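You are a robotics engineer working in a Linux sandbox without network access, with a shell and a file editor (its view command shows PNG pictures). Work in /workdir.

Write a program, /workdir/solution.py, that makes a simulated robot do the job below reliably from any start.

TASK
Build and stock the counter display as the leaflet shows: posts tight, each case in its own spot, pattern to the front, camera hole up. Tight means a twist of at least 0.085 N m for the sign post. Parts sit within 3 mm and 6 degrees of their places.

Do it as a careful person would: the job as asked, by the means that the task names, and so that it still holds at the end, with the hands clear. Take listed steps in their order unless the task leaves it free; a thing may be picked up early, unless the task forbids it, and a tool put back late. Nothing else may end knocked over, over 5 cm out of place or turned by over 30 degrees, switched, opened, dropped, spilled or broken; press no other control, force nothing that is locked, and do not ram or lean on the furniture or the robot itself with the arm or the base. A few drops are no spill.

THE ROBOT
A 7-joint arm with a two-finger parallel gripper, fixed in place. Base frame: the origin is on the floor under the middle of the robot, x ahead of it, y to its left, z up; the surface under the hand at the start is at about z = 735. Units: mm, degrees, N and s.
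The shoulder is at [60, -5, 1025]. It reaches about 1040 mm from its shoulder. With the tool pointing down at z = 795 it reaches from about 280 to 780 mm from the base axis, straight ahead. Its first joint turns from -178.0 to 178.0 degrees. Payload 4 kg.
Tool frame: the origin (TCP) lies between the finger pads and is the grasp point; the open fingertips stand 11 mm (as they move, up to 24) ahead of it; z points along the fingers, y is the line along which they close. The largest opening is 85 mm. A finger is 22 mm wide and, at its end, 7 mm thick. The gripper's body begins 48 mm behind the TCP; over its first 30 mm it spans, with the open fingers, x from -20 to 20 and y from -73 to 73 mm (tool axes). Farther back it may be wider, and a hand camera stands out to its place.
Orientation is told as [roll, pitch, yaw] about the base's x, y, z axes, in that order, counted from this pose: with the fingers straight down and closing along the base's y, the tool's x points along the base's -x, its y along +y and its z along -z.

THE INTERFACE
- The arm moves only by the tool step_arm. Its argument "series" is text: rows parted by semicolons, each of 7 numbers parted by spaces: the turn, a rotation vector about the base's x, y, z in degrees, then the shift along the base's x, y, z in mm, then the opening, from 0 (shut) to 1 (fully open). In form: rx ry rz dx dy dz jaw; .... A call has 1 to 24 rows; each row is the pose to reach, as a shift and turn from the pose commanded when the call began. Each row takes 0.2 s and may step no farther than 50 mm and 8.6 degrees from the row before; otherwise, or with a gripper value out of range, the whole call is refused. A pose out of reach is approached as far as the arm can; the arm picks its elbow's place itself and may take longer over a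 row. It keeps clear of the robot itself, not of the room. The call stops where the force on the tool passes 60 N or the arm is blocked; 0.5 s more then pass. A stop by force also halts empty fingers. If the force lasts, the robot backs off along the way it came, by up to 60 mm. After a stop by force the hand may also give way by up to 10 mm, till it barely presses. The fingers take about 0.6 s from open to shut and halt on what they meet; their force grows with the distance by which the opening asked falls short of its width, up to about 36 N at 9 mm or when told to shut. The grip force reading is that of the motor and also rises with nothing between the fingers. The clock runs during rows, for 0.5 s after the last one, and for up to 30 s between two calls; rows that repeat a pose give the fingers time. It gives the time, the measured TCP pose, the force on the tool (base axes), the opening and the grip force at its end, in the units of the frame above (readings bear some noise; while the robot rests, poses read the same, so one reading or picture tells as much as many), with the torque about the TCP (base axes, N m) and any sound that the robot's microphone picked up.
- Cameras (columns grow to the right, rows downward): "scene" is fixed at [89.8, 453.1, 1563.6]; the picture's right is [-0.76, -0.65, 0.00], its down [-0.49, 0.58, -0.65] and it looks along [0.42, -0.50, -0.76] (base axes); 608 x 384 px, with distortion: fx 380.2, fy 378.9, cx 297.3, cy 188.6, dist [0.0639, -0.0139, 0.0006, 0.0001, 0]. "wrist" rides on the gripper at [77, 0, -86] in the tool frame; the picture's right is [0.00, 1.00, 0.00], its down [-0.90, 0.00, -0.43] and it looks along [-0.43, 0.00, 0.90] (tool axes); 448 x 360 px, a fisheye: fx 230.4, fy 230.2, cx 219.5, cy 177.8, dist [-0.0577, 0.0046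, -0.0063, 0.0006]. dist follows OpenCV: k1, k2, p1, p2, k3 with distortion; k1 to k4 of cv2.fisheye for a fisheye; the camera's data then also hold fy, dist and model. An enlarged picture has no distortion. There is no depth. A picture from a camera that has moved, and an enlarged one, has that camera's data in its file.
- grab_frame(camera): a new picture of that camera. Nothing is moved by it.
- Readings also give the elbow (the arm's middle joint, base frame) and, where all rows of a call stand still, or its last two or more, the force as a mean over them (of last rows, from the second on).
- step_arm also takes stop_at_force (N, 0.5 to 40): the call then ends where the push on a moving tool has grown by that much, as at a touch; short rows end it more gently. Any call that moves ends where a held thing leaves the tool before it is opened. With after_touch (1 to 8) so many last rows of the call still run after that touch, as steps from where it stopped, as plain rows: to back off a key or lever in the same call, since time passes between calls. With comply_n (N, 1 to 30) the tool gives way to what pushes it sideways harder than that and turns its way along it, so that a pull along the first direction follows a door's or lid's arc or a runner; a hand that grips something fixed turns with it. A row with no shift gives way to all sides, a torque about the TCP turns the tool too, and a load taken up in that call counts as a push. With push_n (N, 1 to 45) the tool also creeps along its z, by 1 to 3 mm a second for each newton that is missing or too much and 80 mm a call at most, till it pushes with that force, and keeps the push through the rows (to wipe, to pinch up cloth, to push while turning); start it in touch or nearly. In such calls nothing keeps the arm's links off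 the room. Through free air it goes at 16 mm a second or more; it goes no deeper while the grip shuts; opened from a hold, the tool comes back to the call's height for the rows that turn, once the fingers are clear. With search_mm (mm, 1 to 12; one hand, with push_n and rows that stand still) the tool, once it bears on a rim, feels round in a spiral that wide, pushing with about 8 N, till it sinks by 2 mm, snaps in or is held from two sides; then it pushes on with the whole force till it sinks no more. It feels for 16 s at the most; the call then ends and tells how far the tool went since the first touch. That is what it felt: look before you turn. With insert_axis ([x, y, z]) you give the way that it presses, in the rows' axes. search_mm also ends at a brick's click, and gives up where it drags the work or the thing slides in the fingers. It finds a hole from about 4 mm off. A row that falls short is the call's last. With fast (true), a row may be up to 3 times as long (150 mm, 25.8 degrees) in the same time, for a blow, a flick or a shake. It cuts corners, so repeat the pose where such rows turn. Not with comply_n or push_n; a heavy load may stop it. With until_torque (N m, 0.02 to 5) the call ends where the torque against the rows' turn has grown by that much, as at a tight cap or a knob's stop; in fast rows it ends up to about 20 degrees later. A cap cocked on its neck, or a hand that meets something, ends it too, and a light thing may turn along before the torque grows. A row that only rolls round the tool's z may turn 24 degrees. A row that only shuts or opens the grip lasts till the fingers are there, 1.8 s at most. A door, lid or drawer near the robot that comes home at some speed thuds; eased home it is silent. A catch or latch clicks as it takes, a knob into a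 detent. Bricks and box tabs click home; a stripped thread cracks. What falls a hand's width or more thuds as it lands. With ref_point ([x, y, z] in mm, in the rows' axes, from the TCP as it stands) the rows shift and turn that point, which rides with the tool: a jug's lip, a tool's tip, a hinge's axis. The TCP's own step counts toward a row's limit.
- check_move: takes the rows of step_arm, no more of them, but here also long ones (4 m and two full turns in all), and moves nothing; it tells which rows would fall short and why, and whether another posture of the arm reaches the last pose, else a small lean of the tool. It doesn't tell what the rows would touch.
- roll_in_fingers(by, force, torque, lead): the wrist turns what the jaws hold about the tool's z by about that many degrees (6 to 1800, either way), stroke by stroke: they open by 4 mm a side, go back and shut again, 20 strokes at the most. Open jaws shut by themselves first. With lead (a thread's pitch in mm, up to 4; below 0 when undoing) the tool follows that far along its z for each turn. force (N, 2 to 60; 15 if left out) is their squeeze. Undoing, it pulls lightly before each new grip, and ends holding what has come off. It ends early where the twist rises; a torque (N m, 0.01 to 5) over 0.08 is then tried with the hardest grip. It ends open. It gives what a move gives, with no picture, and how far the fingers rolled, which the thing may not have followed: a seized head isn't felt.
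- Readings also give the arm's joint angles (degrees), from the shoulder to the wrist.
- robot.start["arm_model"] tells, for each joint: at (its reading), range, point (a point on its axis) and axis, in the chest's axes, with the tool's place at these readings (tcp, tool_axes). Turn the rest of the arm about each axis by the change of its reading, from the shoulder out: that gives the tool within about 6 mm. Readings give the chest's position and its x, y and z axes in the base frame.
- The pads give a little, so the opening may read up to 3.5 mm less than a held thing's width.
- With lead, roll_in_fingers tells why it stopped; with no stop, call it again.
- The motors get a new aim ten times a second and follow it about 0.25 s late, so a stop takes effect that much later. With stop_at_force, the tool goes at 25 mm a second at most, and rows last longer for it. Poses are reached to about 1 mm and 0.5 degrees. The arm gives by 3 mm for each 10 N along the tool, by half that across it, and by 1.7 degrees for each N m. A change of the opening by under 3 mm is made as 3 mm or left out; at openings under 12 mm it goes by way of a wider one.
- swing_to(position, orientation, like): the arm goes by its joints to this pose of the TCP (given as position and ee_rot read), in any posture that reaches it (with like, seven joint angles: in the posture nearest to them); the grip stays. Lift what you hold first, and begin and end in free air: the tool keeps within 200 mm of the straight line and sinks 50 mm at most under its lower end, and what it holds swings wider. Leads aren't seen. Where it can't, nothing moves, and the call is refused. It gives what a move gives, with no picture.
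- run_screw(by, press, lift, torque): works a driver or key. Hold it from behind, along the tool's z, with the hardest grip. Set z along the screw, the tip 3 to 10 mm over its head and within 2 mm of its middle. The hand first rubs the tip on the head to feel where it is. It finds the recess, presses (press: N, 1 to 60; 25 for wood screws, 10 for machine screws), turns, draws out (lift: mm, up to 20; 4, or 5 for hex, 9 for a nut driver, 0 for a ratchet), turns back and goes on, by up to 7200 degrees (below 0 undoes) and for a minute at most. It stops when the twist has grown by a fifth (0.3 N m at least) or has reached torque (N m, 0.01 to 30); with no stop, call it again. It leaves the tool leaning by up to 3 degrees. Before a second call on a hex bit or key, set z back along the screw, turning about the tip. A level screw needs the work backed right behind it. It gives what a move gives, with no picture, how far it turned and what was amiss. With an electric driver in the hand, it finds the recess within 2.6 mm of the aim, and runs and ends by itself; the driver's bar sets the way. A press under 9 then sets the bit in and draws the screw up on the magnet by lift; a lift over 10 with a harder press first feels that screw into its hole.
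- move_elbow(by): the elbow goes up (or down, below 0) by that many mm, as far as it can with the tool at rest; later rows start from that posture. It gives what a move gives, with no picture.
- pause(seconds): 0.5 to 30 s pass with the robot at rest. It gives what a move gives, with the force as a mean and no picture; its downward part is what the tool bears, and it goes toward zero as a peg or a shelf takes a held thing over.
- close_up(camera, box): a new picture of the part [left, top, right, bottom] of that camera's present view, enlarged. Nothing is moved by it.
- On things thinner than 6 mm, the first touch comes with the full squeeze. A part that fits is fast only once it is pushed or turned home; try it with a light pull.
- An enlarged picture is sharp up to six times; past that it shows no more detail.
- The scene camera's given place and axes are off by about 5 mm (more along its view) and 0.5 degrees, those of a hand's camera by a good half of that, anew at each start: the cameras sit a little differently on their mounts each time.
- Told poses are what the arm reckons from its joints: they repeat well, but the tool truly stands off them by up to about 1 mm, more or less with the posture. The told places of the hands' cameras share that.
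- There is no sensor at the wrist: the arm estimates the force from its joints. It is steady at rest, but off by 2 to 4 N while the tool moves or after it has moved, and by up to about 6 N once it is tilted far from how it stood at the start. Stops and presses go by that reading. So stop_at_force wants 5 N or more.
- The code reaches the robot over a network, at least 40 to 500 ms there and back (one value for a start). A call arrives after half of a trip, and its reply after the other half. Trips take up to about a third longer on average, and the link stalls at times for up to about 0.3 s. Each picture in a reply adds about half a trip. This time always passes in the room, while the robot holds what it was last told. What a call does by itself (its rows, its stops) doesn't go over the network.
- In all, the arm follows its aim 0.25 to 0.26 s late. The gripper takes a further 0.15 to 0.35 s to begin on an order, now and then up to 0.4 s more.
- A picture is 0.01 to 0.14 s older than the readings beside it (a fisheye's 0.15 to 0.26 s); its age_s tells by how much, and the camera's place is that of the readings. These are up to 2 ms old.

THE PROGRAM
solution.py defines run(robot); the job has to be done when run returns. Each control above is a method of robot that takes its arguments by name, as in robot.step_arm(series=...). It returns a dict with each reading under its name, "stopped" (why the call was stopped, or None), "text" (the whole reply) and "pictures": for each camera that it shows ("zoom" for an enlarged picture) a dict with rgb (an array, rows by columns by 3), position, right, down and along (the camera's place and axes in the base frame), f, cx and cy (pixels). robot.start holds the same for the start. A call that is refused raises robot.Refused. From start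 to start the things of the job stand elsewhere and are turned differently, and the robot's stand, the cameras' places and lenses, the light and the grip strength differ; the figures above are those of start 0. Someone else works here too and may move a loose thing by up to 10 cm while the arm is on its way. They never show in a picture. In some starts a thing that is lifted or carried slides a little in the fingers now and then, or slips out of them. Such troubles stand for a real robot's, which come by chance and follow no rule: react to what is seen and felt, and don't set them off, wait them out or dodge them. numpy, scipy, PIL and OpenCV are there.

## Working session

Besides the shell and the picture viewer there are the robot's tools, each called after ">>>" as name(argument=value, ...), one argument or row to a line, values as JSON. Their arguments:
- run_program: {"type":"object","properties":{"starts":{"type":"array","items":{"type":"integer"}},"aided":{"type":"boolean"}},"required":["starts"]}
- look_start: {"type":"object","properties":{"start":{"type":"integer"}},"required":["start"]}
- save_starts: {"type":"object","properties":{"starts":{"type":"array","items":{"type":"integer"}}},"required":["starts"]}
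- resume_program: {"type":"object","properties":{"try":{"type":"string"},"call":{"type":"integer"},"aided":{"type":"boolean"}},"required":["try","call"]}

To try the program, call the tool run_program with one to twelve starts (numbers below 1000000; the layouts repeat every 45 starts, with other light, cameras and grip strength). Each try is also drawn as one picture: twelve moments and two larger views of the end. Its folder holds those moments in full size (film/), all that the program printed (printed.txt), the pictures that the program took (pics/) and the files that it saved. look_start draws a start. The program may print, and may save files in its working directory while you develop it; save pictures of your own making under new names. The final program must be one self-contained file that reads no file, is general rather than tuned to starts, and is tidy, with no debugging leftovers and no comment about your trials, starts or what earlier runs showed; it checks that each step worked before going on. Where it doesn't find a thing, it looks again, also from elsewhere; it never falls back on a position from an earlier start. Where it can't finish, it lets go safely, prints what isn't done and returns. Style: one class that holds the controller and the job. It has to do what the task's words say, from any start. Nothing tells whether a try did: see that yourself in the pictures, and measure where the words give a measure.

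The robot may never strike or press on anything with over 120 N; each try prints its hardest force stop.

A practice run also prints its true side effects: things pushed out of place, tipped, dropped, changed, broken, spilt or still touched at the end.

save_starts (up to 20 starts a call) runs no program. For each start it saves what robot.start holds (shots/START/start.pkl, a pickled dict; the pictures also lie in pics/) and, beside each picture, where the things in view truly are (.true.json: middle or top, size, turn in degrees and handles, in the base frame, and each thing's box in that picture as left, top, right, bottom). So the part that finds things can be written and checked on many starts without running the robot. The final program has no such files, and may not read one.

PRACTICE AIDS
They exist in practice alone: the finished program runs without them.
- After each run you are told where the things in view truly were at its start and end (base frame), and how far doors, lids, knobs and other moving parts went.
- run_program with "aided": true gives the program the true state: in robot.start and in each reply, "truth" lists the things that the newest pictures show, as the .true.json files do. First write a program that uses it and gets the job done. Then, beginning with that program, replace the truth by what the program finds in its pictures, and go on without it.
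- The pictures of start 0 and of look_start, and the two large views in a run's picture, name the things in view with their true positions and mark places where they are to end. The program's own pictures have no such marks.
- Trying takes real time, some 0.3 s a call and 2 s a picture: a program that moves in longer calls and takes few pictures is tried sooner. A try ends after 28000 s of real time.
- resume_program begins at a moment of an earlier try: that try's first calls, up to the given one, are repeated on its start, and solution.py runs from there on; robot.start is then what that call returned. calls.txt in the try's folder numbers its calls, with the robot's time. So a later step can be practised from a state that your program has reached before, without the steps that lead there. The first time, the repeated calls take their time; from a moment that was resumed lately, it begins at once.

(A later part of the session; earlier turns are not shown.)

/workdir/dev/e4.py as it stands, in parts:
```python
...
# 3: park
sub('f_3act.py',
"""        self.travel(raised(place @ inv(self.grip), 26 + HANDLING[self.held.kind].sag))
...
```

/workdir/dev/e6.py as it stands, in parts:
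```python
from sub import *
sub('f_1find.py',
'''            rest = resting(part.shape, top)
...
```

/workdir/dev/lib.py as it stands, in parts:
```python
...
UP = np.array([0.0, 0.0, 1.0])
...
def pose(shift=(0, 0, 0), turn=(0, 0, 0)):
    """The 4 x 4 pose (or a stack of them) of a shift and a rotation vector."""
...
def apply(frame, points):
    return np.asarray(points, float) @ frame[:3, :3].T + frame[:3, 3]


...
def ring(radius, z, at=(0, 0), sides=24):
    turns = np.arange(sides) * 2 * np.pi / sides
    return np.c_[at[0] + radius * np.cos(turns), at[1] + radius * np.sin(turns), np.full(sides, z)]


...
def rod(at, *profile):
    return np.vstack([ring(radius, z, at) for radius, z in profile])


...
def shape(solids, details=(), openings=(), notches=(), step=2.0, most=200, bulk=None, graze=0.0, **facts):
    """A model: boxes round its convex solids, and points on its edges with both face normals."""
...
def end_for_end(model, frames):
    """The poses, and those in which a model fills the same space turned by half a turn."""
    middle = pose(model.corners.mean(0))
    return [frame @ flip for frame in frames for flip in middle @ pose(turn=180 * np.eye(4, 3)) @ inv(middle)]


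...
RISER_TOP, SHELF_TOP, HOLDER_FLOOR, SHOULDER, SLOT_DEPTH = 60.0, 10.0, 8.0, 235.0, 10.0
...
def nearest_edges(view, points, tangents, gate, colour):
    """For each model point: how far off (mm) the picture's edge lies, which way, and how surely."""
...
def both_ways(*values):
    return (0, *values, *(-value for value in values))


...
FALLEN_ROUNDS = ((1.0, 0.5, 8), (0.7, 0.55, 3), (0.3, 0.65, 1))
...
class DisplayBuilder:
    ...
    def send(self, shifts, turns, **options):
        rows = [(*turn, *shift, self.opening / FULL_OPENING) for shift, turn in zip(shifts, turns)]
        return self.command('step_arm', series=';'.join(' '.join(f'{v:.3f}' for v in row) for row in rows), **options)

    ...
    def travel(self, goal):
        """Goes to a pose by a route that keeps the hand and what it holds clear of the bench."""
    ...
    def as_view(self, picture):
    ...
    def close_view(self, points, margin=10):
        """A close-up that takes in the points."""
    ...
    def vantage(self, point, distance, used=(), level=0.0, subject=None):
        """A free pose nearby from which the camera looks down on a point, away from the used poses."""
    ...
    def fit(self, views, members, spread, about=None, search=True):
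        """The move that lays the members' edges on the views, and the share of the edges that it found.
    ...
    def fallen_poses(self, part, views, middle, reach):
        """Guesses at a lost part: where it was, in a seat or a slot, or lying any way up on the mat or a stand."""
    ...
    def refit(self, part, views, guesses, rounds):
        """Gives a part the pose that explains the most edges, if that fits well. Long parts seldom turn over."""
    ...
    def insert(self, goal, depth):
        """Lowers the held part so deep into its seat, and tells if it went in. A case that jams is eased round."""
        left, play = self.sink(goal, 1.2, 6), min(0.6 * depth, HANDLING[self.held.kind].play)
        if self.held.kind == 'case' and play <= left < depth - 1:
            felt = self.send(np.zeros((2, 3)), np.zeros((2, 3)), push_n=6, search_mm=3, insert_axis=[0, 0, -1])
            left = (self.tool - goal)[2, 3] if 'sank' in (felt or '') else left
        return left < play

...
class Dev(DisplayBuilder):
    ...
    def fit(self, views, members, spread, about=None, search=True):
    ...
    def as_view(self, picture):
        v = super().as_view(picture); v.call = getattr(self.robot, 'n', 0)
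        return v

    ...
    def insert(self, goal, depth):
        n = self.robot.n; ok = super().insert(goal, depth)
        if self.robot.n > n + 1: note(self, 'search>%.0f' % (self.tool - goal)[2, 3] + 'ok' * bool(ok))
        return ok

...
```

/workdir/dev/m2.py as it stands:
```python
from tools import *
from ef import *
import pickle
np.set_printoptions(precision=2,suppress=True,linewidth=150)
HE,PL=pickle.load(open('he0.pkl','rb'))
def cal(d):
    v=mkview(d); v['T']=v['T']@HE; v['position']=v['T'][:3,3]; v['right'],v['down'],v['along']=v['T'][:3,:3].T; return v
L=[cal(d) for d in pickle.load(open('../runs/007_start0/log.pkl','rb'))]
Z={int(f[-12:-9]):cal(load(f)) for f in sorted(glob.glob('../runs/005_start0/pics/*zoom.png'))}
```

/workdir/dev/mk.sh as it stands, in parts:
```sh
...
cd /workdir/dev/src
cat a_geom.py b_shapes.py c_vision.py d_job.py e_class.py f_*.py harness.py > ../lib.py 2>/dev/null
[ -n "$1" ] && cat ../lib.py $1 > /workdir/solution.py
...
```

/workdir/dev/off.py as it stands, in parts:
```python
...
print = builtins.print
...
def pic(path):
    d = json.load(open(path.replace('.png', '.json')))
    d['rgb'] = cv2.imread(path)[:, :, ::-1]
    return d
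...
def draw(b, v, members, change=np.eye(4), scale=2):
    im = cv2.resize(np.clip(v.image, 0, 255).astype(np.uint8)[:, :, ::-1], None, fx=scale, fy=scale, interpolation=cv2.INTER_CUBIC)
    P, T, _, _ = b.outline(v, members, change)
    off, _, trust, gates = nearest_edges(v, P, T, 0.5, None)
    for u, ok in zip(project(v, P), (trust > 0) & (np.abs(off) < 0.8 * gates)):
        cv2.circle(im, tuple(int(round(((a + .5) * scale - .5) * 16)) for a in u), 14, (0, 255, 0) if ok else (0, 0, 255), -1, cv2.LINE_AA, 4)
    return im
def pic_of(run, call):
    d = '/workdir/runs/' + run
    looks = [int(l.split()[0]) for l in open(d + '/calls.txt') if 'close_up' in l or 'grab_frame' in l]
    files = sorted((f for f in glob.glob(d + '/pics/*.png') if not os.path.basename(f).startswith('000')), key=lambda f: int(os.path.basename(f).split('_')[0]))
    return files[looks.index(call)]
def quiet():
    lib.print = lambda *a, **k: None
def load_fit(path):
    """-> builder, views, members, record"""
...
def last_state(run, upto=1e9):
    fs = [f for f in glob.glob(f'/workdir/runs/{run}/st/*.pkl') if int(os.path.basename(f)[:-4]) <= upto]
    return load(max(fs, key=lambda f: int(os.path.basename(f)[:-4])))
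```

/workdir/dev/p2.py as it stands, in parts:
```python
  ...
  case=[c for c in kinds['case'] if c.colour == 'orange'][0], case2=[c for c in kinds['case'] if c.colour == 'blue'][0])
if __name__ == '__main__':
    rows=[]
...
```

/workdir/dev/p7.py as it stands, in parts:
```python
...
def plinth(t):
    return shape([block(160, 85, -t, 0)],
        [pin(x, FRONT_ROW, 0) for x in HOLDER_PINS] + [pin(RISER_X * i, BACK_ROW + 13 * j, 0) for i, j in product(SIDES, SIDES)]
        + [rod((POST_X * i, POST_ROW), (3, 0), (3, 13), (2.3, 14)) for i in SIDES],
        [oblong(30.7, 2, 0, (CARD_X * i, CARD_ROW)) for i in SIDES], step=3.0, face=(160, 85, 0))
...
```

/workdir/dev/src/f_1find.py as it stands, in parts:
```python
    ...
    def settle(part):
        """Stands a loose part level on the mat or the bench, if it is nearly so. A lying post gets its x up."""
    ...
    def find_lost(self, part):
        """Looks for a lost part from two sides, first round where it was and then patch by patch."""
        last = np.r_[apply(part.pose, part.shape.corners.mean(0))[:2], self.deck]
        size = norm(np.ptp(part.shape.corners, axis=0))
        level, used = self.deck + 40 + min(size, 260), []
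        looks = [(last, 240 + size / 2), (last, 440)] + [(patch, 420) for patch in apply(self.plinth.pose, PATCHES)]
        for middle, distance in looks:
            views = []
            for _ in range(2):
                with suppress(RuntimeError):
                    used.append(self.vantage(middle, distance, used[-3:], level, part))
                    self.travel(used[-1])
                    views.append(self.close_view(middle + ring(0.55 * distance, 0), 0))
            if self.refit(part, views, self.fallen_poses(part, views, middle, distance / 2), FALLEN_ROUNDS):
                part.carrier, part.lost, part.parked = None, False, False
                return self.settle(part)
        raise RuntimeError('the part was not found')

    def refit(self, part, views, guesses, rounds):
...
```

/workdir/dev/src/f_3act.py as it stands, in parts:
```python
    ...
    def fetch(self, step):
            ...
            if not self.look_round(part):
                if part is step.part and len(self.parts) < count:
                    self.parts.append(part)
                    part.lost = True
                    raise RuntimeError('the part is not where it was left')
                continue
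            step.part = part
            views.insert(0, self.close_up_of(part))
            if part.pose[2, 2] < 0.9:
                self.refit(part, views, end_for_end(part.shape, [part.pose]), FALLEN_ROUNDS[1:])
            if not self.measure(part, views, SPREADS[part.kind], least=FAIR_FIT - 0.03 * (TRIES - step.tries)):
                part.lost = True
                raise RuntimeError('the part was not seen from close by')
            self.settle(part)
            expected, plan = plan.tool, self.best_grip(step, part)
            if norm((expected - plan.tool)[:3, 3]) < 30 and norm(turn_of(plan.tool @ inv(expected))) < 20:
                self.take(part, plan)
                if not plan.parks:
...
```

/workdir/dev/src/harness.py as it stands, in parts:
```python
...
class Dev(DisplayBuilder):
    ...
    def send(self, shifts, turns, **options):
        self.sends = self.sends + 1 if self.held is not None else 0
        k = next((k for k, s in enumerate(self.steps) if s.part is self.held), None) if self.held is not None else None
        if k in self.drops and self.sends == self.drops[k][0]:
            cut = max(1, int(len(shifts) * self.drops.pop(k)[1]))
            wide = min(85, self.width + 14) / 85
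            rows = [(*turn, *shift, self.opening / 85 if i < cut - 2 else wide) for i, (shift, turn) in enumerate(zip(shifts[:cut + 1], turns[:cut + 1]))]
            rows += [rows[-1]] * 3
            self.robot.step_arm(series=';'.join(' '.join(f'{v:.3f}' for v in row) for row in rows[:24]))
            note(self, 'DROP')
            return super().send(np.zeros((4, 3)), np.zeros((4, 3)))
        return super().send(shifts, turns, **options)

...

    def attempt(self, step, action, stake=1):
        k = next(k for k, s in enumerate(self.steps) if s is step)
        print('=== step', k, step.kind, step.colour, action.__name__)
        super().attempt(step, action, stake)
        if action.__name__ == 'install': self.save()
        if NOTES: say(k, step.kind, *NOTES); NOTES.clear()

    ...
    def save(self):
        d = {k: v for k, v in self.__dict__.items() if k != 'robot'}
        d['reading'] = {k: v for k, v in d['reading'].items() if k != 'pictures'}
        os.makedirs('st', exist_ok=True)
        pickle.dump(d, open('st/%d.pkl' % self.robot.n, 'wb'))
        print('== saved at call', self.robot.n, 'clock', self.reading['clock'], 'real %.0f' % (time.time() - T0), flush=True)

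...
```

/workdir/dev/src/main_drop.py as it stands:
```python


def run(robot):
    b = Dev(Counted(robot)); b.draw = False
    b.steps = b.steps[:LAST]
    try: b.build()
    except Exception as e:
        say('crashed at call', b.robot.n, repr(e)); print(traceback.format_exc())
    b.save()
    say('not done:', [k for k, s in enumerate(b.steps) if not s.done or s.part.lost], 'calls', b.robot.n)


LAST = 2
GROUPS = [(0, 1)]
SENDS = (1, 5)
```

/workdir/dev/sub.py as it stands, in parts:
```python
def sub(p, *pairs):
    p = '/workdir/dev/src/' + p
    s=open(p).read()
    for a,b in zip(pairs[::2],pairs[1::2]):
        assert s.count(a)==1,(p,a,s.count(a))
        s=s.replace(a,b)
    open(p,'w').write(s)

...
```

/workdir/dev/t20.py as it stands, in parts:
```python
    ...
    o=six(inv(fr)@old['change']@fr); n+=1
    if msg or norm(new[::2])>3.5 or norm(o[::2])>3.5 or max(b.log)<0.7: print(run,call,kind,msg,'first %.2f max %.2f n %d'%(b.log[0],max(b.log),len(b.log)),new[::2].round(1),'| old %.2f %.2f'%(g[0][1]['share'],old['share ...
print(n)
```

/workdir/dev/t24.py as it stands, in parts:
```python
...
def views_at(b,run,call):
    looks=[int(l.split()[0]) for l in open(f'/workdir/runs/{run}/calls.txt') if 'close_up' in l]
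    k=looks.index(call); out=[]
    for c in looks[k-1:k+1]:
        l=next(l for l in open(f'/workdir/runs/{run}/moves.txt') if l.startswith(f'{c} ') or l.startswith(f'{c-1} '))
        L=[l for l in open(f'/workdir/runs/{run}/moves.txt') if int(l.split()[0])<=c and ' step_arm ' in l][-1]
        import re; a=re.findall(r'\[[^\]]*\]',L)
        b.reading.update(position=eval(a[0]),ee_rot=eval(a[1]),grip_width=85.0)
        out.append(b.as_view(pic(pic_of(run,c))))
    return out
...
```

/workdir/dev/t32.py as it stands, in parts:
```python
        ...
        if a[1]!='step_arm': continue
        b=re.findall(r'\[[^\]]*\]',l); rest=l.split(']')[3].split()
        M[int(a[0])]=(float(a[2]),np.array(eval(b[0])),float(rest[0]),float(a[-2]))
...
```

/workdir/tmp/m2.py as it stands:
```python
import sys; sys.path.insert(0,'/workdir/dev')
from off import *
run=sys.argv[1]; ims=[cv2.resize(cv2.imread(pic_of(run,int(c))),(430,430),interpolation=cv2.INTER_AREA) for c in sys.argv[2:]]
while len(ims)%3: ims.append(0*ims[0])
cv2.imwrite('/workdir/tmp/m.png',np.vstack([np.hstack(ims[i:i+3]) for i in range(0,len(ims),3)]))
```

View /workdir/tmp/m.png

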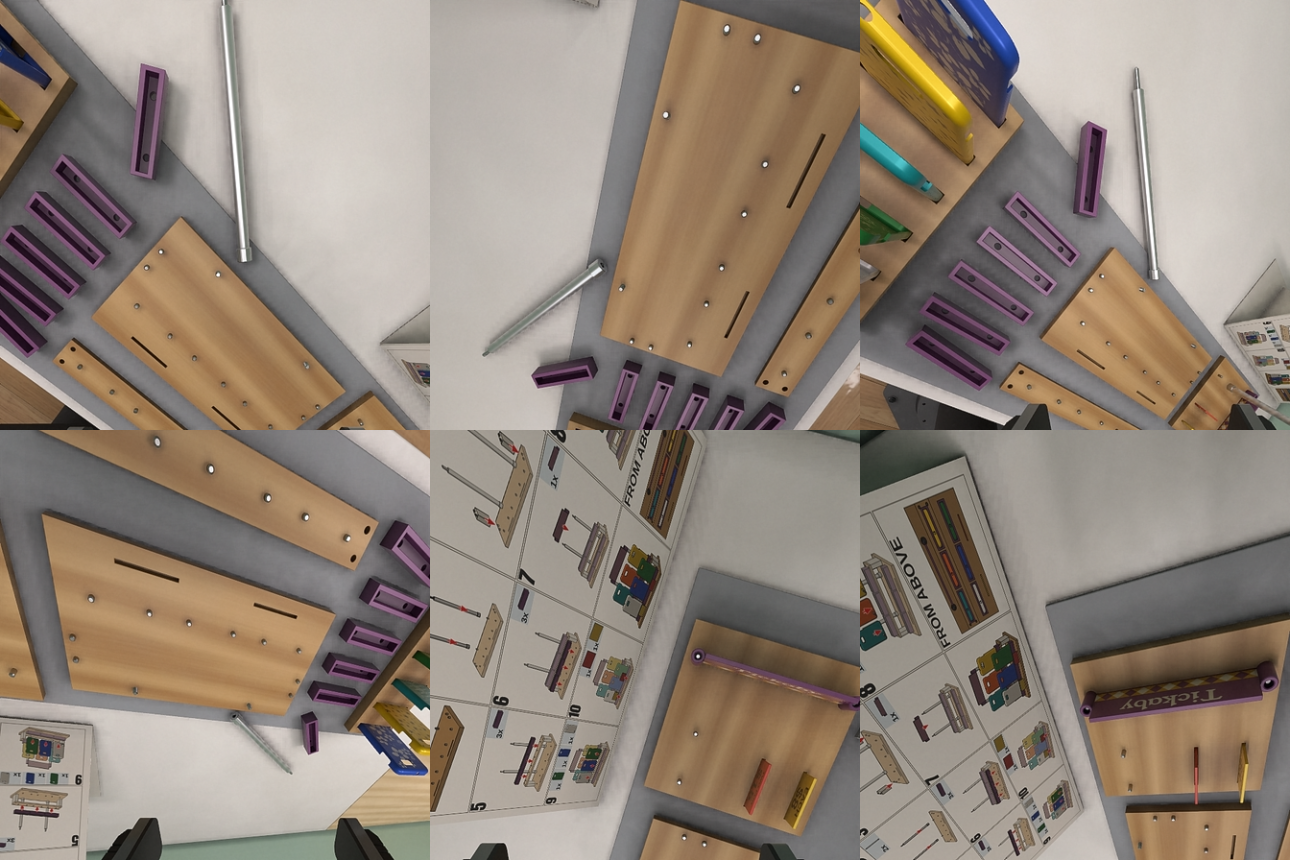

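```bash
cd /workdir/dev; python - <<'EOF'
s=open('off.py').read()
s=s.replace("    off, _, trust, gates = nearest_edges(v, P, T, 0.5, None)\n    for u","    if len(P) < 3: return im\n    off, _, trust, gates = nearest_edges(v, P, T, 0.5, None)\n    for u")
open('off.py','w').write(s)
EOF
cat > t35.py <<'EOF'
from off import *
import re, time
quiet()
def views_at(b,run,call):
    looks=[int(l.split()[0]) for l in open(f'/workdir/runs/{run}/calls.txt') if 'close_up' in l]
    k=looks.index(call); out=[]
    for c in looks[k-1:k+1]:
        L=[l for l in open(f'/workdir/runs/{run}/moves.txt') if int(l.split()[0])<=c and ' step_arm ' in l][-1]
        a=re.findall(r'\[[^\]]*\]',L)
        b.reading.update(position=eval(a[0]),ee_rot=eval(a[1]),grip_width=85.0)
        out.append(b.as_view(pic(pic_of(run,c))))
    return out
def case(a):
    run,call=a.split(':'); call=int(call)
    b=last_state(run,call); b.misses=[]; part=next(p for p in b.parts if p.lost); step=next(s for s in b.steps if s.part is part)
    return b,step,part,views_at(b,run,call)
if __name__=='__main__':
  rows=[]
  for a in sys.argv[1:]:
    b,step,part,views=case(a)
    last=np.r_[apply(part.pose, part.shape.corners.mean(0))[:2], b.deck]
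    G=b.fallen_poses(part,views,last,220)
    ok=b.refit(part,views,G,FALLEN_ROUNDS)
    print(a,len(G),ok,(inv(b.plinth.pose)@part.pose)[:3,3].round(),(inv(b.plinth.pose)@part.pose)[:3,2].round(2),['%.2f'%b.fit([v],[part],(.1,)*6,search=False)[1] for v in views])
    rows.append(np.vstack([cv2.resize(draw(b,v,[part]),(430,430),interpolation=cv2.INTER_AREA) for v in views]))
  cv2.imwrite('/workdir/tmp/m.png',np.hstack(rows))
EOF
python t35.py 036_start1:58 036_start1:66 033_start1:270
```

```text
036_start1:58 51 True [-268.  267.   -9.] [ 0.76 -0.64  0.05] ['0.78', '0.65']
036_start1:66 19 True [-62.  93.  -5.] [-0.79  0.62 -0.02] ['0.84', '0.85']
033_start1:270 52 True [83. 52. 16.] [ 0.04 -1.   -0.08] ['1.00', '0.78']
```

View /workdir/tmp/m.png

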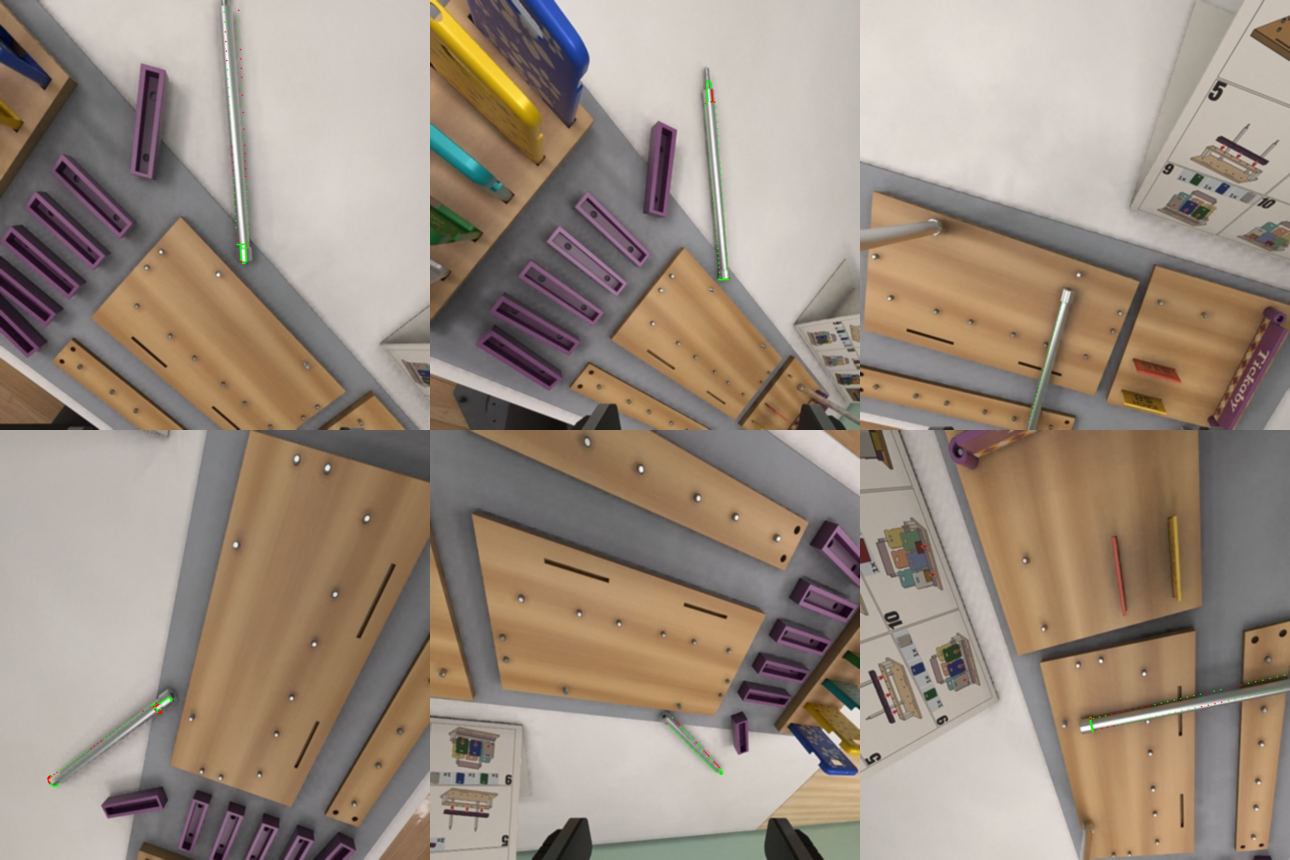

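```bash
cd /workdir/dev; cat > ../tmp/m3.py <<'EOF'
import sys; sys.path.insert(0,'/workdir/dev')
from off import *
def crop(run,c,x,y,r=40):
    im=cv2.imread(pic_of(run,c)); s=im.shape[0]/430
    return cv2.resize(cv2.getRectSubPix(im,(2*r,2*r),(x*s,y*s)),(320,320),interpolation=cv2.INTER_CUBIC)
ims=[crop('036_start1',55,245,250),crop('036_start1',58,165,268),crop('033_start1',267,206,298),crop('033_start1',270,230,295)]
cv2.imwrite('/workdir/tmp/m.png',np.hstack(ims)); print(cv2.imread(pic_of('036_start1',55)).shape)
EOF
python ../tmp/m3.py
```

```text
(448, 448, 3)
```

View /workdir/tmp/m.png

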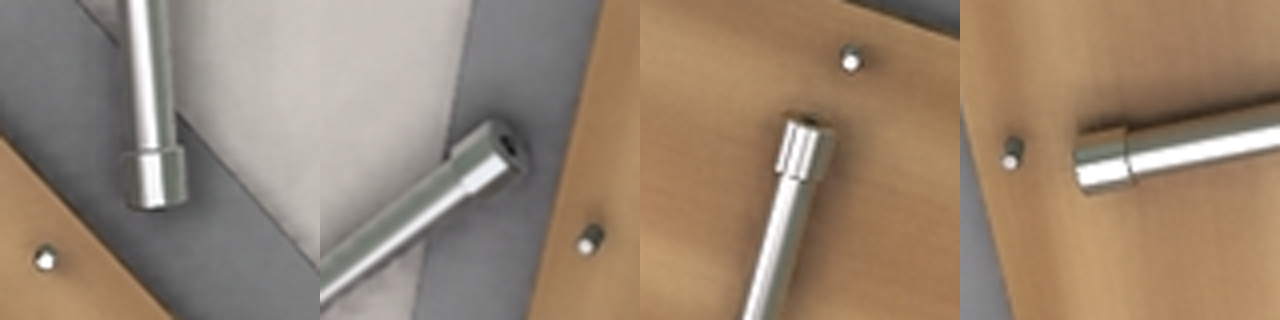

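```bash
cd /workdir/dev; cat > t36.py <<'EOF'
from off import *
quiet()
new=shape([rod((0,0),(8.8,0),(8.8,16)),rod((0, 0), (6.9, 16), (6.9, SHOULDER)), rod((0, 0), (3, SHOULDER), (3, SHOULDER + 19), (1.2, SHOULDER + 22))], step=0.8, most=30, face=(7, 7, SHOULDER))
fs=sorted(glob.glob('/workdir/runs/036_start[02357]/fits/*_post.pkl')+glob.glob('/workdir/runs/033_start[069]*/fits/*_post.pkl'))
for f in fs[::2]:
    b,views,members,d=load_fit(f); b.held=members[0] if d['held'] else None
    c0,s0=b.fit(views,members,d['spread'],d['frame'],d['search'])
    for m in members: m.shape=new
    c1,s1=b.fit(views,members,d['spread'],d['frame'],d['search'])
    P=members[0].pose
    print(f[14:].replace('/fits',''),'H' if d['held'] else ' ','%.2f %.2f'%(s0,s1),(apply(c1@P,(0,0,0))-apply(c0@P,(0,0,0))),(apply(c1@P,(0,0,235))-apply(c0@P,(0,0,235))))
EOF
python t36.py | head -50
```

```text
033_start0/034_104_post.pkl   0.89 0.93 [-0.17  0.03 -0.  ] [-0.  0. -0.]
033_start0/047_107_post.pkl H 0.92 0.90 [ 0.04 -0.01  0.02] [0.02 0.02 0.02]
033_start0/064_112_post.pkl   0.88 0.82 [0.05 0.03 0.  ] [-0.    0.02  0.  ]
033_start0/080_115_post.pkl H 0.94 0.94 [-0.    0.12 -0.01] [-0.   -0.01 -0.01]
033_start0/204_148_post.pkl   0.75 0.62 [-0.04 -0.01  0.01] [-0.04 -0.    0.01]
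033_start0/207_151_post.pkl   0.77 0.68 [-0.   -0.02  0.  ] [-0.01 -0.01  0.  ]
033_start0/468_231_post.pkl   0.89 0.91 [-0.   -0.04  0.01] [-0.01 -0.04  0.01]
033_start6/046_98_post.pkl H 0.81 0.80 [-0.17  0.01  0.15] [-0.01 -0.    0.15]
033_start6/064_103_post.pkl   0.95 0.93 [-0.04 -0.05 -0.01] [-0.03 -0.04 -0.01]
033_start6/080_106_post.pkl H 0.90 0.83 [-0.   -0.05 -0.09] [-0.02 -0.04 -0.09]
033_start6/091_110_post.pkl H 0.63 0.61 [-0.1   0.1   0.04] [0.02 0.02 0.04]
033_start6/110_115_post.pkl   0.91 0.89 [ 0.05  0.03 -0.01] [ 0.02  0.01 -0.01]
033_start9/038_130_post.pkl   0.92 0.88 [ 0.05 -0.01  0.01] [-0.    0.    0.01]
033_start9/053_133_post.pkl H 0.86 0.85 [-0.08  0.11  0.07] [0.02 0.03 0.07]
033_start9/073_138_post.pkl   0.95 0.92 [-0.03 -0.01 -0.  ] [-0.  0. -0.]
033_start9/088_141_post.pkl H 0.90 0.86 [-0.05 -0.05 -0.05] [-0.05 -0.02 -0.05]
033_start9/440_269_post.pkl   0.69 0.63 [ 0. -0.  0.] [ 0. -0.  0.]
036_start0/045_102_post.pkl H 0.92 0.91 [0.04 0.02 0.01] [0.02 0.02 0.01]
036_start0/063_107_post.pkl   0.98 0.97 [-0.05 -0.08 -0.  ] [-0.03 -0.07 -0.  ]
036_start0/089_111_post.pkl   0.77 0.71 [-0.03 -0.01 -0.  ] [-0.03 -0.   -0.  ]
036_start0/094_113_post.pkl   0.91 0.79 [ 0.14 -0.3  -0.04] [-0.01 -0.03 -0.04]
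036_start0/110_116_post.pkl H 0.93 0.89 [-0.05  0.34  0.04] [0.03 0.02 0.04]
036_start0/124_120_post.pkl H 0.92 0.90 [ 0.03 -0.08 -0.03] [-0.   -0.01 -0.03]
036_start0/148_125_post.pkl   0.81 0.84 [-0.23  0.22  0.  ] [-0.25  0.21  0.  ]
036_start0/151_128_post.pkl   0.80 0.73 [-0.14  0.06  0.  ] [-0.11  0.06  0.  ]
036_start2/033_96_post.pkl   0.86 0.81 [-0.13 -0.07  0.01] [-0.04  0.01  0.01]
036_start2/046_99_post.pkl H 0.89 0.84 [ 0.11 -0.01 -0.03] [-0.   -0.01 -0.03]
036_start2/070_104_post.pkl   0.91 0.79 [-0.03  0.41 -0.01] [ 0.02 -0.01 -0.01]
036_start2/083_107_post.pkl H 0.62 0.62 [-0.17 -0.1   0.42] [-0.02 -0.22  0.42]
036_start2/097_111_post.pkl H 0.80 0.76 [-0.12 -0.06 -0.34] [ 0.03 -0.11 -0.34]
036_start2/116_116_post.pkl   0.92 0.83 [-0.03 -0.06 -0.  ] [-0.02 -0.02 -0.  ]
036_start3/033_100_post.pkl   0.97 0.91 [ 0.23 -0.01 -0.01] [ 0.    0.01 -0.01]
036_start3/045_103_post.pkl H 0.92 0.90 [-0.09  0.13 -0.03] [-0.01 -0.01 -0.03]
036_start3/070_108_post.pkl   0.88 0.87 [-0.11 -0.02 -0.03] [ 0.01 -0.01 -0.03]
036_start3/083_111_post.pkl H 0.86 0.88 [ 0.07 -0.03  0.03] [0.03 0.01 0.03]
036_start3/102_116_post.pkl   0.81 0.86 [-0.23  0.15  0.01] [-0.15  0.13  0.01]
036_start3/105_119_post.pkl   0.88 0.86 [-0.1  -0.02 -0.01] [-0.05  0.   -0.01]
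036_start5/045_94_post.pkl H 0.81 0.80 [-0.42  0.09  0.1 ] [-0.03  0.16  0.1 ]
036_start5/062_99_post.pkl   0.97 0.92 [ 0.   -0.04 -0.01] [ 0.01 -0.02 -0.01]
036_start5/076_102_post.pkl H 0.95 0.91 [-0.04 -0.03 -0.06] [-0.02 -0.04 -0.06]
036_start5/099_107_post.pkl   0.92 0.88 [ 0.09  0.05 -0.  ] [ 0.08  0.06 -0.  ]
036_start5/102_110_post.pkl   0.95 0.94 [ 0.22 -0.14 -0.12] [-0.01 -0.02 -0.12]
036_start5/105_113_post.pkl   0.93 0.88 [ 0.09 -0.12  0.48] [0.03 0.05 0.48]
036_start7/045_102_post.pkl H 0.86 0.84 [-0.    0.12  0.04] [ 0.05 -0.01  0.04]
036_start7/066_107_post.pkl   0.84 0.83 [-0.08 -0.03  0.02] [-0.03 -0.01  0.02]
036_start7/093_111_post.pkl   0.77 0.71 [-0.13 -0.04  0.  ] [-0.1  -0.05  0.  ]
036_start7/098_113_post.pkl   0.96 0.87 [-0.03  0.07  0.06] [ 0.01 -0.01  0.06]
036_start7/112_116_post.pkl H 0.92 0.85 [-0.04 -0.01 -0.03] [-0.03 -0.01 -0.03]
036_start7/129_121_post.pkl   0.73 0.74 [-0.14 -0.04  0.01] [-0.08 -0.03  0.01]
036_start7/132_124_post.pkl   0.74 0.67 [-0.07  0.03  0.  ] [-0.06  0.04  0.  ]
```

```bash
cd /workdir/dev; cat t32.py | head -30; python t32.py 2>&1 | tail -50
```

```text
import re,glob,os,numpy as np
for f in sorted(glob.glob('/workdir/runs/*/log.txt')):
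    d=os.path.dirname(f); run=os.path.basename(d)
    if not os.path.exists(d+'/moves.txt'): continue
    L=open(f).read().split('\n')
    if any('NOTE DROP' in l for l in L): continue
    M={}
    for l in open(d+'/moves.txt'):
        a=l.split()
        if a[1]!='step_arm': continue
        b=re.findall(r'\[[^\]]*\]',l); rest=l.split(']')[3].split()
        M[int(a[0])]=(float(a[2]),np.array(eval(b[0])),float(rest[0]),float(a[-2]))
    step=None
    for i,l in enumerate(L):
        if l.startswith('=== step'): step=l.split()[2:4]
        m=re.match(r'\s*\[(\d+)\] step_arm stopped.*left the tool',l)
        if m:
            c=int(m.group(1)); ks=[k for k in sorted(M) if k<=c]
            j=len(ks)-1
            while j>0 and M[ks[j-1]][3]==M[c][3]: j-=1
            P=np.array([M[k][1] for k in ks[j:]]); path=np.linalg.norm(np.diff(P,axis=0),axis=1).sum()
            print(run,step,c,'calls',len(P)-1,'t %.1f'%(M[c][0]-M[ks[j]][0]),'path %.0f'%path,'rise %.0f'%(P[-1,2]-P[0,2]),'w',M[c][2], re.search(r'row \d+',l).group(0))
019_start0 ['0', 'post'] 43 calls 3 t 11.7 path 286 rise 26 w 1.0 row 13
025_start1 ['6', 'holder'] 219 calls 2 t 5.3 path 86 rise 86 w 11.5 row 4
026_start2 ['4', 'shelf'] 168 calls 1 t 2.6 path 28 rise 28 w 34.0 row 10
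026_start2 ['4', 'shelf'] 218 calls 2 t 5.2 path 47 rise 42 w 34.4 row 6
028_start4 ['10', 'holder'] 385 calls 1 t 1.8 path 20 rise 20 w 12.4 row 7
028_start4 ['10', 'holder'] 409 calls 1 t 2.2 path 28 rise 28 w 11.5 row 9
032_start13 ['8', 'holder'] 1887 calls 2 t 5.1 path 35 rise 35 w 12.0 row 3
032_start13 ['2', 'riser'] 1968 calls 3 t 7.9 path 121 rise 51 w 34.9 row 4
032_start2 ['6', 'holder'] 249 calls 2 t 4.8 path 55 rise 55 w 11.6 row 4
032_start2 ['8', 'holder'] 360 calls 2 t 4.9 path 55 rise 55 w 12.0 row 4
032_start2 ['8', 'holder'] 399 calls 3 t 8.9 path 340 rise 36 w 14.0 row 13
032_start4 ['6', 'holder'] 251 calls 2 t 5.7 path 88 rise 73 w 11.5 row 9
033_start1 ['8', 'holder'] 629 calls 4 t 11.2 path 289 rise 27 w 11.5 row 5
033_start1 ['19', 'card'] 2266 calls 48 t 108.1 path 593 rise 23 w 58.3 row 7
033_start10 ['9', 'holder'] 367 calls 1 t 3.0 path 38 rise 38 w 11.7 row 12
033_start13 ['9', 'holder'] 356 calls 2 t 7.1 path 138 rise 94 w 12.4 row 8
033_start14 ['18', 'card'] 1006 calls 1 t 2.2 path 27 rise 27 w 57.5 row 9
034_start13 ['9', 'holder'] 205 calls 1 t 2.9 path 36 rise 36 w 12.4 row 12
```

```bash
cd /workdir/dev; cat > e7.py <<'EOF'
from sub import *
sub('f_1find.py',
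'''            if self.refit(part, views, self.fallen_poses(part, views, middle, distance / 2), FALLEN_ROUNDS):
                part.carrier, part.lost, part.parked = None, False, False
                return self.settle(part)
        raise RuntimeError('the part was not found')
''',
'''            found = self.refit(part, views, self.fallen_poses(part, views, middle, distance / 2), FALLEN_ROUNDS)
            if found and (part.kind != 'post' or part.pose[2, 2] > 0.9 or self.find_ends(part)):
                part.carrier, part.lost, part.parked = None, False, False
                return self.settle(part)
        raise RuntimeError('the part was not found')

    def find_ends(self, post):
        """Measures a lying post by close-ups of its ends, as its bright sides tell little. Tells if it is there."""
        used, views = [], []
        for _ in range(2):
            used.append(self.vantage(apply(post.pose, SHOULDER / 2 * UP), 240, used, subject=post))
            self.travel(used[-1])
            views += [self.close_view(apply(post.pose, ring(35, end))) for end in (10, SHOULDER + 10)]
        guesses = end_for_end(post.shape, [post.pose @ pose(along * UP) for along in both_ways(14, 28)])
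        return self.refit(post, views, guesses, FALLEN_ROUNDS[1:])
''')
sub('f_3act.py', "            if part.pose[2, 2] < 0.9:\n", "            if part.pose[2, 2] < 0.9 and part.kind != 'post':\n")
sub('harness.py', "rows += [rows[-1]] * 3\n", "rows = rows[:16] + [(*rows[:16][-1][:6], wide)] * 7\n",
"""    def attempt(self, step""", """    def find_ends(self, post):
        self.save()
        return super().find_ends(post)

    def attempt(self, step""")
EOF
python e7.py; ./mk.sh main_drop.py
```

```text
(no output)
```

>>> run_program(
  starts=[1,2,3,4,5,8],
)

```text
start 1: the program ran to its end; ended at 506 s after 140 calls; force stops 0; side effects: none; picture: runs/037_start1/film.png
truly, at the start (base frame, mm): display plinth middle [371.0, 379.0, 756.0], turned -45.0 degrees; white riser middle [510.0, 52.0, 774.0], turned -52.0 degrees; white riser middle [397.0, 69.0, 774.0], turned 0.0 degrees; display shelf middle [260.0, 270.0, 749.0], turned -45.0 degrees; header sign middle [627.0, 133.0, 782.0], turned 45.0 degrees; yellow price card middle [493.0, 162.0, 770.0], turned -45.0 degrees; red offer card middle [529.0, 197.0, 770.0], turned -45.0 degrees; purple case holder middle [90.0, 425.0, 754.0], turned 125.0 degrees; teal wave phone case middle [92.0, 630.0, 822.0], turned -45.0 degrees; purple case holder middle [117.0, 465.0, 754.0], turned -45.0 degrees; orange dotted phone case middle [-15.0, 525.0, 822.0], turned -45.0 degrees; purple case holder middle [153.0, 501.0, 754.0], turned -45.0 degrees; yellow star phone case middle [128.0, 665.0, 822.0], turned -45.0 degrees; purple case holder middle [188.0, 536.0, 754.0], turned -45.0 degrees; white heart phone case middle [21.0, 560.0, 822.0], turned -45.0 degrees; purple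 case holder middle [224.0, 571.0, 754.0], turned -45.0 degrees
truly, at the end (base frame, mm): display plinth middle [372.0, 380.0, 756.0], turned -45.0 degrees; white riser middle [510.0, 52.0, 774.0], turned -52.0 degrees; white riser middle [397.0, 69.0, 774.0], turned 0.0 degrees; display shelf middle [260.0, 270.0, 749.0], turned -45.0 degrees; header sign middle [627.0, 133.0, 782.0], turned 45.0 degrees; yellow price card middle [493.0, 162.0, 770.0], turned -45.0 degrees; red offer card middle [529.0, 197.0, 770.0], turned -45.0 degrees; purple case holder middle [90.0, 425.0, 754.0], turned 125.0 degrees; teal wave phone case middle [92.0, 630.0, 822.0], turned -45.0 degrees; purple case holder middle [117.0, 465.0, 754.0], turned -45.0 degrees; orange dotted phone case middle [-15.0, 525.0, 822.0], turned -45.0 degrees; purple case holder middle [153.0, 501.0, 754.0], turned -45.0 degrees; yellow star phone case middle [128.0, 665.0, 822.0], turned -45.0 degrees; purple case holder middle [188.0, 536.0, 754.0], turned -45.0 degrees; white heart phone case middle [21.0, 560.0, 822.0], turned -45.0 degrees; purple case holder middle [224.0, 571.0, 754.0], turned -45.0 degrees
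1 post [75] DROP [85] caught 13 [89] slid [-0.3  0.1 -9.2  0.1 -0.1  0. ] [99] caught 11 [109] caught 10
not done: [] calls 140

start 2: the program ran to its end; ended at 649 s after 146 calls; force stops 0; side effects: none; picture: runs/037_start2/film.png
truly, at the start (base frame, mm): display plinth middle [438.0, 375.0, 756.0], turned -45.0 degrees; white riser middle [457.0, 125.0, 774.0], turned -25.0 degrees; white riser middle [547.0, 16.0, 774.0], turned -38.0 degrees; display shelf middle [329.0, 265.0, 749.0], turned -45.0 degrees; header sign middle [697.0, 131.0, 782.0], turned 45.0 degrees; yellow price card middle [562.0, 159.0, 770.0], turned -45.0 degrees; red offer card middle [598.0, 194.0, 770.0], turned -45.0 degrees; purple case holder middle [148.0, 424.0, 754.0], turned -45.0 degrees; teal wave phone case middle [158.0, 624.0, 822.0], turned -45.0 degrees; purple case holder middle [184.0, 460.0, 754.0], turned -45.0 degrees; orange dotted phone case middle [51.0, 518.0, 822.0], turned -45.0 degrees; purple case holder middle [219.0, 495.0, 754.0], turned -45.0 degrees; yellow star phone case middle [193.0, 660.0, 822.0], turned -45.0 degrees; purple case holder middle [255.0, 530.0, 754.0], turned -45.0 degrees; white heart phone case middle [87.0, 553.0, 822.0], turned -45.0 degrees; purple case holder middle [349.0, 652.0, 753.0], turned -99.0 degrees
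truly, at the end (base frame, mm): display plinth middle [440.0, 378.0, 756.0], turned -47.0 degrees; white riser middle [457.0, 125.0, 774.0], turned -25.0 degrees; white riser middle [547.0, 16.0, 774.0], turned -38.0 degrees; display shelf middle [329.0, 265.0, 749.0], turned -45.0 degrees; header sign middle [697.0, 131.0, 782.0], turned 45.0 degrees; yellow price card middle [562.0, 159.0, 770.0], turned -45.0 degrees; red offer card middle [598.0, 194.0, 770.0], turned -45.0 degrees; purple case holder middle [148.0, 424.0, 754.0], turned -45.0 degrees; teal wave phone case middle [158.0, 624.0, 822.0], turned -45.0 degrees; purple case holder middle [184.0, 460.0, 754.0], turned -45.0 degrees; orange dotted phone case middle [51.0, 518.0, 822.0], turned -45.0 degrees; purple case holder middle [219.0, 495.0, 754.0], turned -45.0 degrees; yellow star phone case middle [193.0, 660.0, 822.0], turned -45.0 degrees; purple case holder middle [255.0, 530.0, 754.0], turned -45.0 degrees; white heart phone case middle [87.0, 553.0, 822.0], turned -45.0 degrees; purple case holder middle [349.0, 652.0, 753.0], turned -99.0 degrees
0 post [41] DROP post: the part slipped out
0 post [57] found [77. 51. 11.] up [ 1.   -0.   -0.01]
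not done: [] calls 146

start 3: the program ran to its end; ended at 477 s after 112 calls; force stops 0; side effects: none; picture: runs/037_start3/film.png
truly, at the start (base frame, mm): display plinth middle [483.0, -170.0, 756.0], turned -90.0 degrees; white riser middle [320.0, -399.0, 774.0], turned -5.0 degrees; white riser middle [362.0, -522.0, 774.0], turned 4.0 degrees; display shelf middle [315.0, -177.0, 749.0], turned -89.0 degrees; header sign middle [491.0, -525.0, 782.0], turned 0.0 degrees; yellow price card middle [417.0, -410.0, 770.0], turned -90.0 degrees; red offer card middle [467.0, -410.0, 770.0], turned -90.0 degrees; purple case holder middle [314.0, 71.0, 754.0], turned -90.0 degrees; teal wave phone case middle [463.0, 205.0, 822.0], turned -90.0 degrees; purple case holder middle [364.0, 70.0, 754.0], turned -90.0 degrees; orange dotted phone case middle [313.0, 206.0, 822.0], turned -90.0 degrees; purple case holder middle [414.0, 70.0, 754.0], turned -90.0 degrees; yellow star phone case middle [513.0, 204.0, 822.0], turned -90.0 degrees; purple case holder middle [464.0, 70.0, 754.0], turned -90.0 degrees; white heart phone case middle [363.0, 205.0, 822.0], turned -90.0 degrees; purple case holder middle [687.0, -45.0, 748.0], turned -151.0 degrees
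truly, at the end (base frame, mm): display plinth middle [490.0, -168.0, 756.0], turned -89.0 degrees; white riser middle [320.0, -398.0, 774.0], turned -5.0 degrees; white riser middle [362.0, -522.0, 774.0], turned 4.0 degrees; display shelf middle [315.0, -177.0, 749.0], turned -89.0 degrees; header sign middle [491.0, -525.0, 782.0], turned 0.0 degrees; yellow price card middle [417.0, -410.0, 770.0], turned -90.0 degrees; red offer card middle [467.0, -410.0, 770.0], turned -90.0 degrees; purple case holder middle [314.0, 71.0, 754.0], turned -90.0 degrees; teal wave phone case middle [463.0, 205.0, 822.0], turned -90.0 degrees; purple case holder middle [364.0, 70.0, 754.0], turned -90.0 degrees; orange dotted phone case middle [313.0, 206.0, 822.0], turned -90.0 degrees; purple case holder middle [414.0, 70.0, 754.0], turned -90.0 degrees; yellow star phone case middle [513.0, 205.0, 822.0], turned -90.0 degrees; purple case holder middle [464.0, 70.0, 754.0], turned -90.0 degrees; white heart phone case middle [363.0, 205.0, 822.0], turned -90.0 degrees; purple case holder middle [687.0, -45.0, 748.0], turned -151.0 degrees
0 post [48] DROP
not done: [] calls 112

start 4: the program ran to its end; ended at 760 s after 220 calls; force stops 0; side effects: none; picture: runs/037_start4/film.png
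truly, at the start (base frame, mm): display plinth middle [444.0, 317.0, 756.0], turned -33.0 degrees; white riser middle [566.0, -40.0, 774.0], turned 56.0 degrees; white riser middle [483.0, -26.0, 774.0], turned 63.0 degrees; display shelf middle [329.0, 194.0, 749.0], turned -45.0 degrees; header sign middle [697.0, 60.0, 782.0], turned 45.0 degrees; yellow price card middle [562.0, 88.0, 770.0], turned -45.0 degrees; red offer card middle [598.0, 124.0, 770.0], turned -45.0 degrees; purple case holder middle [148.0, 354.0, 754.0], turned -45.0 degrees; teal wave phone case middle [158.0, 553.0, 822.0], turned -45.0 degrees; purple case holder middle [184.0, 389.0, 754.0], turned -45.0 degrees; orange dotted phone case middle [51.0, 447.0, 822.0], turned -45.0 degrees; purple case holder middle [219.0, 424.0, 754.0], turned -45.0 degrees; yellow star phone case middle [193.0, 589.0, 822.0], turned -45.0 degrees; purple case holder middle [255.0, 460.0, 754.0], turned -45.0 degrees; white heart phone case middle [87.0, 483.0, 822.0], turned -45.0 degrees; purple case holder middle [290.0, 495.0, 754.0], turned -45.0 degrees
truly, at the end (base frame, mm): display plinth middle [444.0, 317.0, 756.0], turned -33.0 degrees; white riser middle [566.0, -40.0, 774.0], turned 56.0 degrees; white riser middle [483.0, -26.0, 774.0], turned 63.0 degrees; display shelf middle [329.0, 194.0, 749.0], turned -45.0 degrees; header sign middle [696.0, 60.0, 782.0], turned 45.0 degrees; yellow price card middle [562.0, 88.0, 770.0], turned -45.0 degrees; red offer card middle [598.0, 124.0, 770.0], turned -45.0 degrees; purple case holder middle [148.0, 354.0, 754.0], turned -45.0 degrees; teal wave phone case middle [158.0, 553.0, 822.0], turned -45.0 degrees; purple case holder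 middle [184.0, 389.0, 754.0], turned -45.0 degrees; orange dotted phone case middle [51.0, 447.0, 822.0], turned -45.0 degrees; purple case holder middle [219.0, 424.0, 754.0], turned -45.0 degrees; yellow star phone case middle [193.0, 589.0, 822.0], turned -45.0 degrees; purple case holder middle [255.0, 460.0, 754.0], turned -45.0 degrees; white heart phone case middle [87.0, 483.0, 822.0], turned -45.0 degrees; purple case holder middle [290.0, 495.0, 754.0], turned -45.0 degrees
1 post [71] DROP post: the part slipped out
1 post post: the part was not found
1 post post: the part was not found
not done: [1] calls 215

start 5: the program ran to its end; ended at 480 s after 120 calls; force stops 0; side effects: none; picture: runs/037_start5/film.png
truly, at the start (base frame, mm): display plinth middle [368.0, 375.0, 756.0], turned -45.0 degrees; white riser middle [472.0, 17.0, 774.0], turned -61.0 degrees; white riser middle [429.0, 45.0, 774.0], turned 132.0 degrees; display shelf middle [258.0, 265.0, 749.0], turned -45.0 degrees; header sign middle [626.0, 131.0, 782.0], turned 45.0 degrees; yellow price card middle [491.0, 159.0, 770.0], turned -45.0 degrees; red offer card middle [527.0, 194.0, 770.0], turned -45.0 degrees; purple case holder middle [78.0, 424.0, 754.0], turned -45.0 degrees; teal wave phone case middle [87.0, 624.0, 822.0], turned -45.0 degrees; purple case holder middle [113.0, 460.0, 754.0], turned -45.0 degrees; orange dotted phone case middle [-19.0, 518.0, 822.0], turned -45.0 degrees; purple case holder middle [148.0, 495.0, 754.0], turned -45.0 degrees; yellow star phone case middle [122.0, 660.0, 822.0], turned -45.0 degrees; purple case holder middle [184.0, 530.0, 754.0], turned -45.0 degrees; white heart phone case middle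 [16.0, 553.0, 822.0], turned -45.0 degrees; purple case holder middle [444.0, 618.0, 748.0], turned 147.0 degrees
truly, at the end (base frame, mm): display plinth middle [368.0, 376.0, 756.0], turned -45.0 degrees; white riser middle [472.0, 17.0, 774.0], turned -61.0 degrees; white riser middle [429.0, 45.0, 774.0], turned 132.0 degrees; display shelf middle [258.0, 265.0, 749.0], turned -45.0 degrees; header sign middle [626.0, 131.0, 782.0], turned 45.0 degrees; yellow price card middle [491.0, 159.0, 770.0], turned -45.0 degrees; red offer card middle [527.0, 194.0, 770.0], turned -45.0 degrees; purple case holder middle [78.0, 424.0, 754.0], turned -45.0 degrees; teal wave phone case middle [87.0, 624.0, 822.0], turned -45.0 degrees; purple case holder middle [113.0, 460.0, 754.0], turned -45.0 degrees; orange dotted phone case middle [-19.0, 518.0, 822.0], turned -45.0 degrees; purple case holder middle [148.0, 495.0, 754.0], turned -45.0 degrees; yellow star phone case middle [122.0, 660.0, 822.0], turned -45.0 degrees; purple case holder middle [184.0, 530.0, 754.0], turned -45.0 degrees; white heart phone case middle [16.0, 553.0, 822.0], turned -45.0 degrees; purple case holder middle [444.0, 618.0, 748.0], turned 147.0 degrees
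0 post [44] DROP post: the part slid down
0 post [50] slid [ 2.   1.4 -4.9 -0.3 -2.4 -0. ]
not done: [] calls 120

start 8: the program ran to its end; ended at 697 s after 221 calls; force stops 0; side effects: none; picture: runs/037_start8/film.png
truly, at the start (base frame, mm): display plinth middle [403.0, 410.0, 756.0], turned -45.0 degrees; white riser middle [452.0, 115.0, 774.0], turned 63.0 degrees; white riser middle [520.0, 110.0, 774.0], turned -59.0 degrees; display shelf middle [293.0, 301.0, 749.0], turned -45.0 degrees; header sign middle [661.0, 166.0, 782.0], turned 45.0 degrees; yellow price card middle [527.0, 194.0, 770.0], turned -45.0 degrees; red offer card middle [562.0, 230.0, 770.0], turned -45.0 degrees; purple case holder middle [113.0, 460.0, 754.0], turned -45.0 degrees; teal wave phone case middle [122.0, 660.0, 822.0], turned -45.0 degrees; purple case holder middle [148.0, 495.0, 754.0], turned -45.0 degrees; orange dotted phone case middle [16.0, 553.0, 822.0], turned -45.0 degrees; purple case holder middle [184.0, 530.0, 754.0], turned -45.0 degrees; yellow star phone case middle [158.0, 695.0, 822.0], turned -45.0 degrees; purple case holder middle [219.0, 566.0, 754.0], turned -45.0 degrees; white heart phone case middle [51.0, 589.0, 822.0], turned -45.0 degrees; purple case holder middle [413.0, 674.0, 748.0], turned 105.0 degrees
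truly, at the end (base frame, mm): display plinth middle [403.0, 411.0, 756.0], turned -45.0 degrees; white riser middle [452.0, 115.0, 774.0], turned 63.0 degrees; white riser middle [520.0, 110.0, 774.0], turned -59.0 degrees; display shelf middle [293.0, 301.0, 749.0], turned -45.0 degrees; header sign middle [661.0, 166.0, 782.0], turned 45.0 degrees; yellow price card middle [527.0, 194.0, 770.0], turned -45.0 degrees; red offer card middle [562.0, 230.0, 770.0], turned -45.0 degrees; purple case holder middle [113.0, 460.0, 754.0], turned -45.0 degrees; teal wave phone case middle [122.0, 660.0, 822.0], turned -45.0 degrees; purple case holder middle [148.0, 495.0, 754.0], turned -45.0 degrees; orange dotted phone case middle [16.0, 553.0, 822.0], turned -45.0 degrees; purple case holder middle [184.0, 530.0, 754.0], turned -45.0 degrees; yellow star phone case middle [158.0, 695.0, 822.0], turned -45.0 degrees; purple case holder middle [219.0, 566.0, 754.0], turned -45.0 degrees; white heart phone case middle [51.0, 589.0, 822.0], turned -45.0 degrees; purple case holder middle [413.0, 674.0, 748.0], turned 105.0 degrees
1 post [82] DROP post: the part slipped out
1 post [98] found [87. 66.  9.] up [ 1. -0. -0.]
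1 post post: the part cannot be gripped where it lies
1 post [118] found [87. 64.  9.] up [ 1.   -0.   -0.01]
1 post post: the part cannot be gripped where it lies
1 post [138] found [87. 64. 10.] up [ 1.    0.   -0.01]
1 post post: the part cannot be gripped where it lies
1 post [159] found [87. 64. 10.] up [ 1.   -0.   -0.01]
1 post post: the part cannot be gripped where it lies
1 post [180] found [87. 64.  9.] up [ 1.   -0.   -0.01]
1 post post: the part cannot be gripped where it lies
1 post [201] found [86. 64.  7.] up [ 1. -0.  0.]
1 post post: the part cannot be gripped where it lies
not done: [1] calls 221
```

```bash
cd /workdir/dev; grep "close_up" ../runs/037_start4/calls.txt | cut -d' ' -f1 | awk '$1>70 && $1<150' | tr '\n' ' '; python ../tmp/m2.py 037_start4 $(grep "close_up" ../runs/037_start4/calls.txt | cut -d' ' -f1 | awk '$1>70' | head -6)
```

```text
78 80 83 85 88 90 92 95 97 98 100 101 105 108 110 111 114 115 117 119 121 122 125 126 129 132 134 136 138 139 142 143 149 
```

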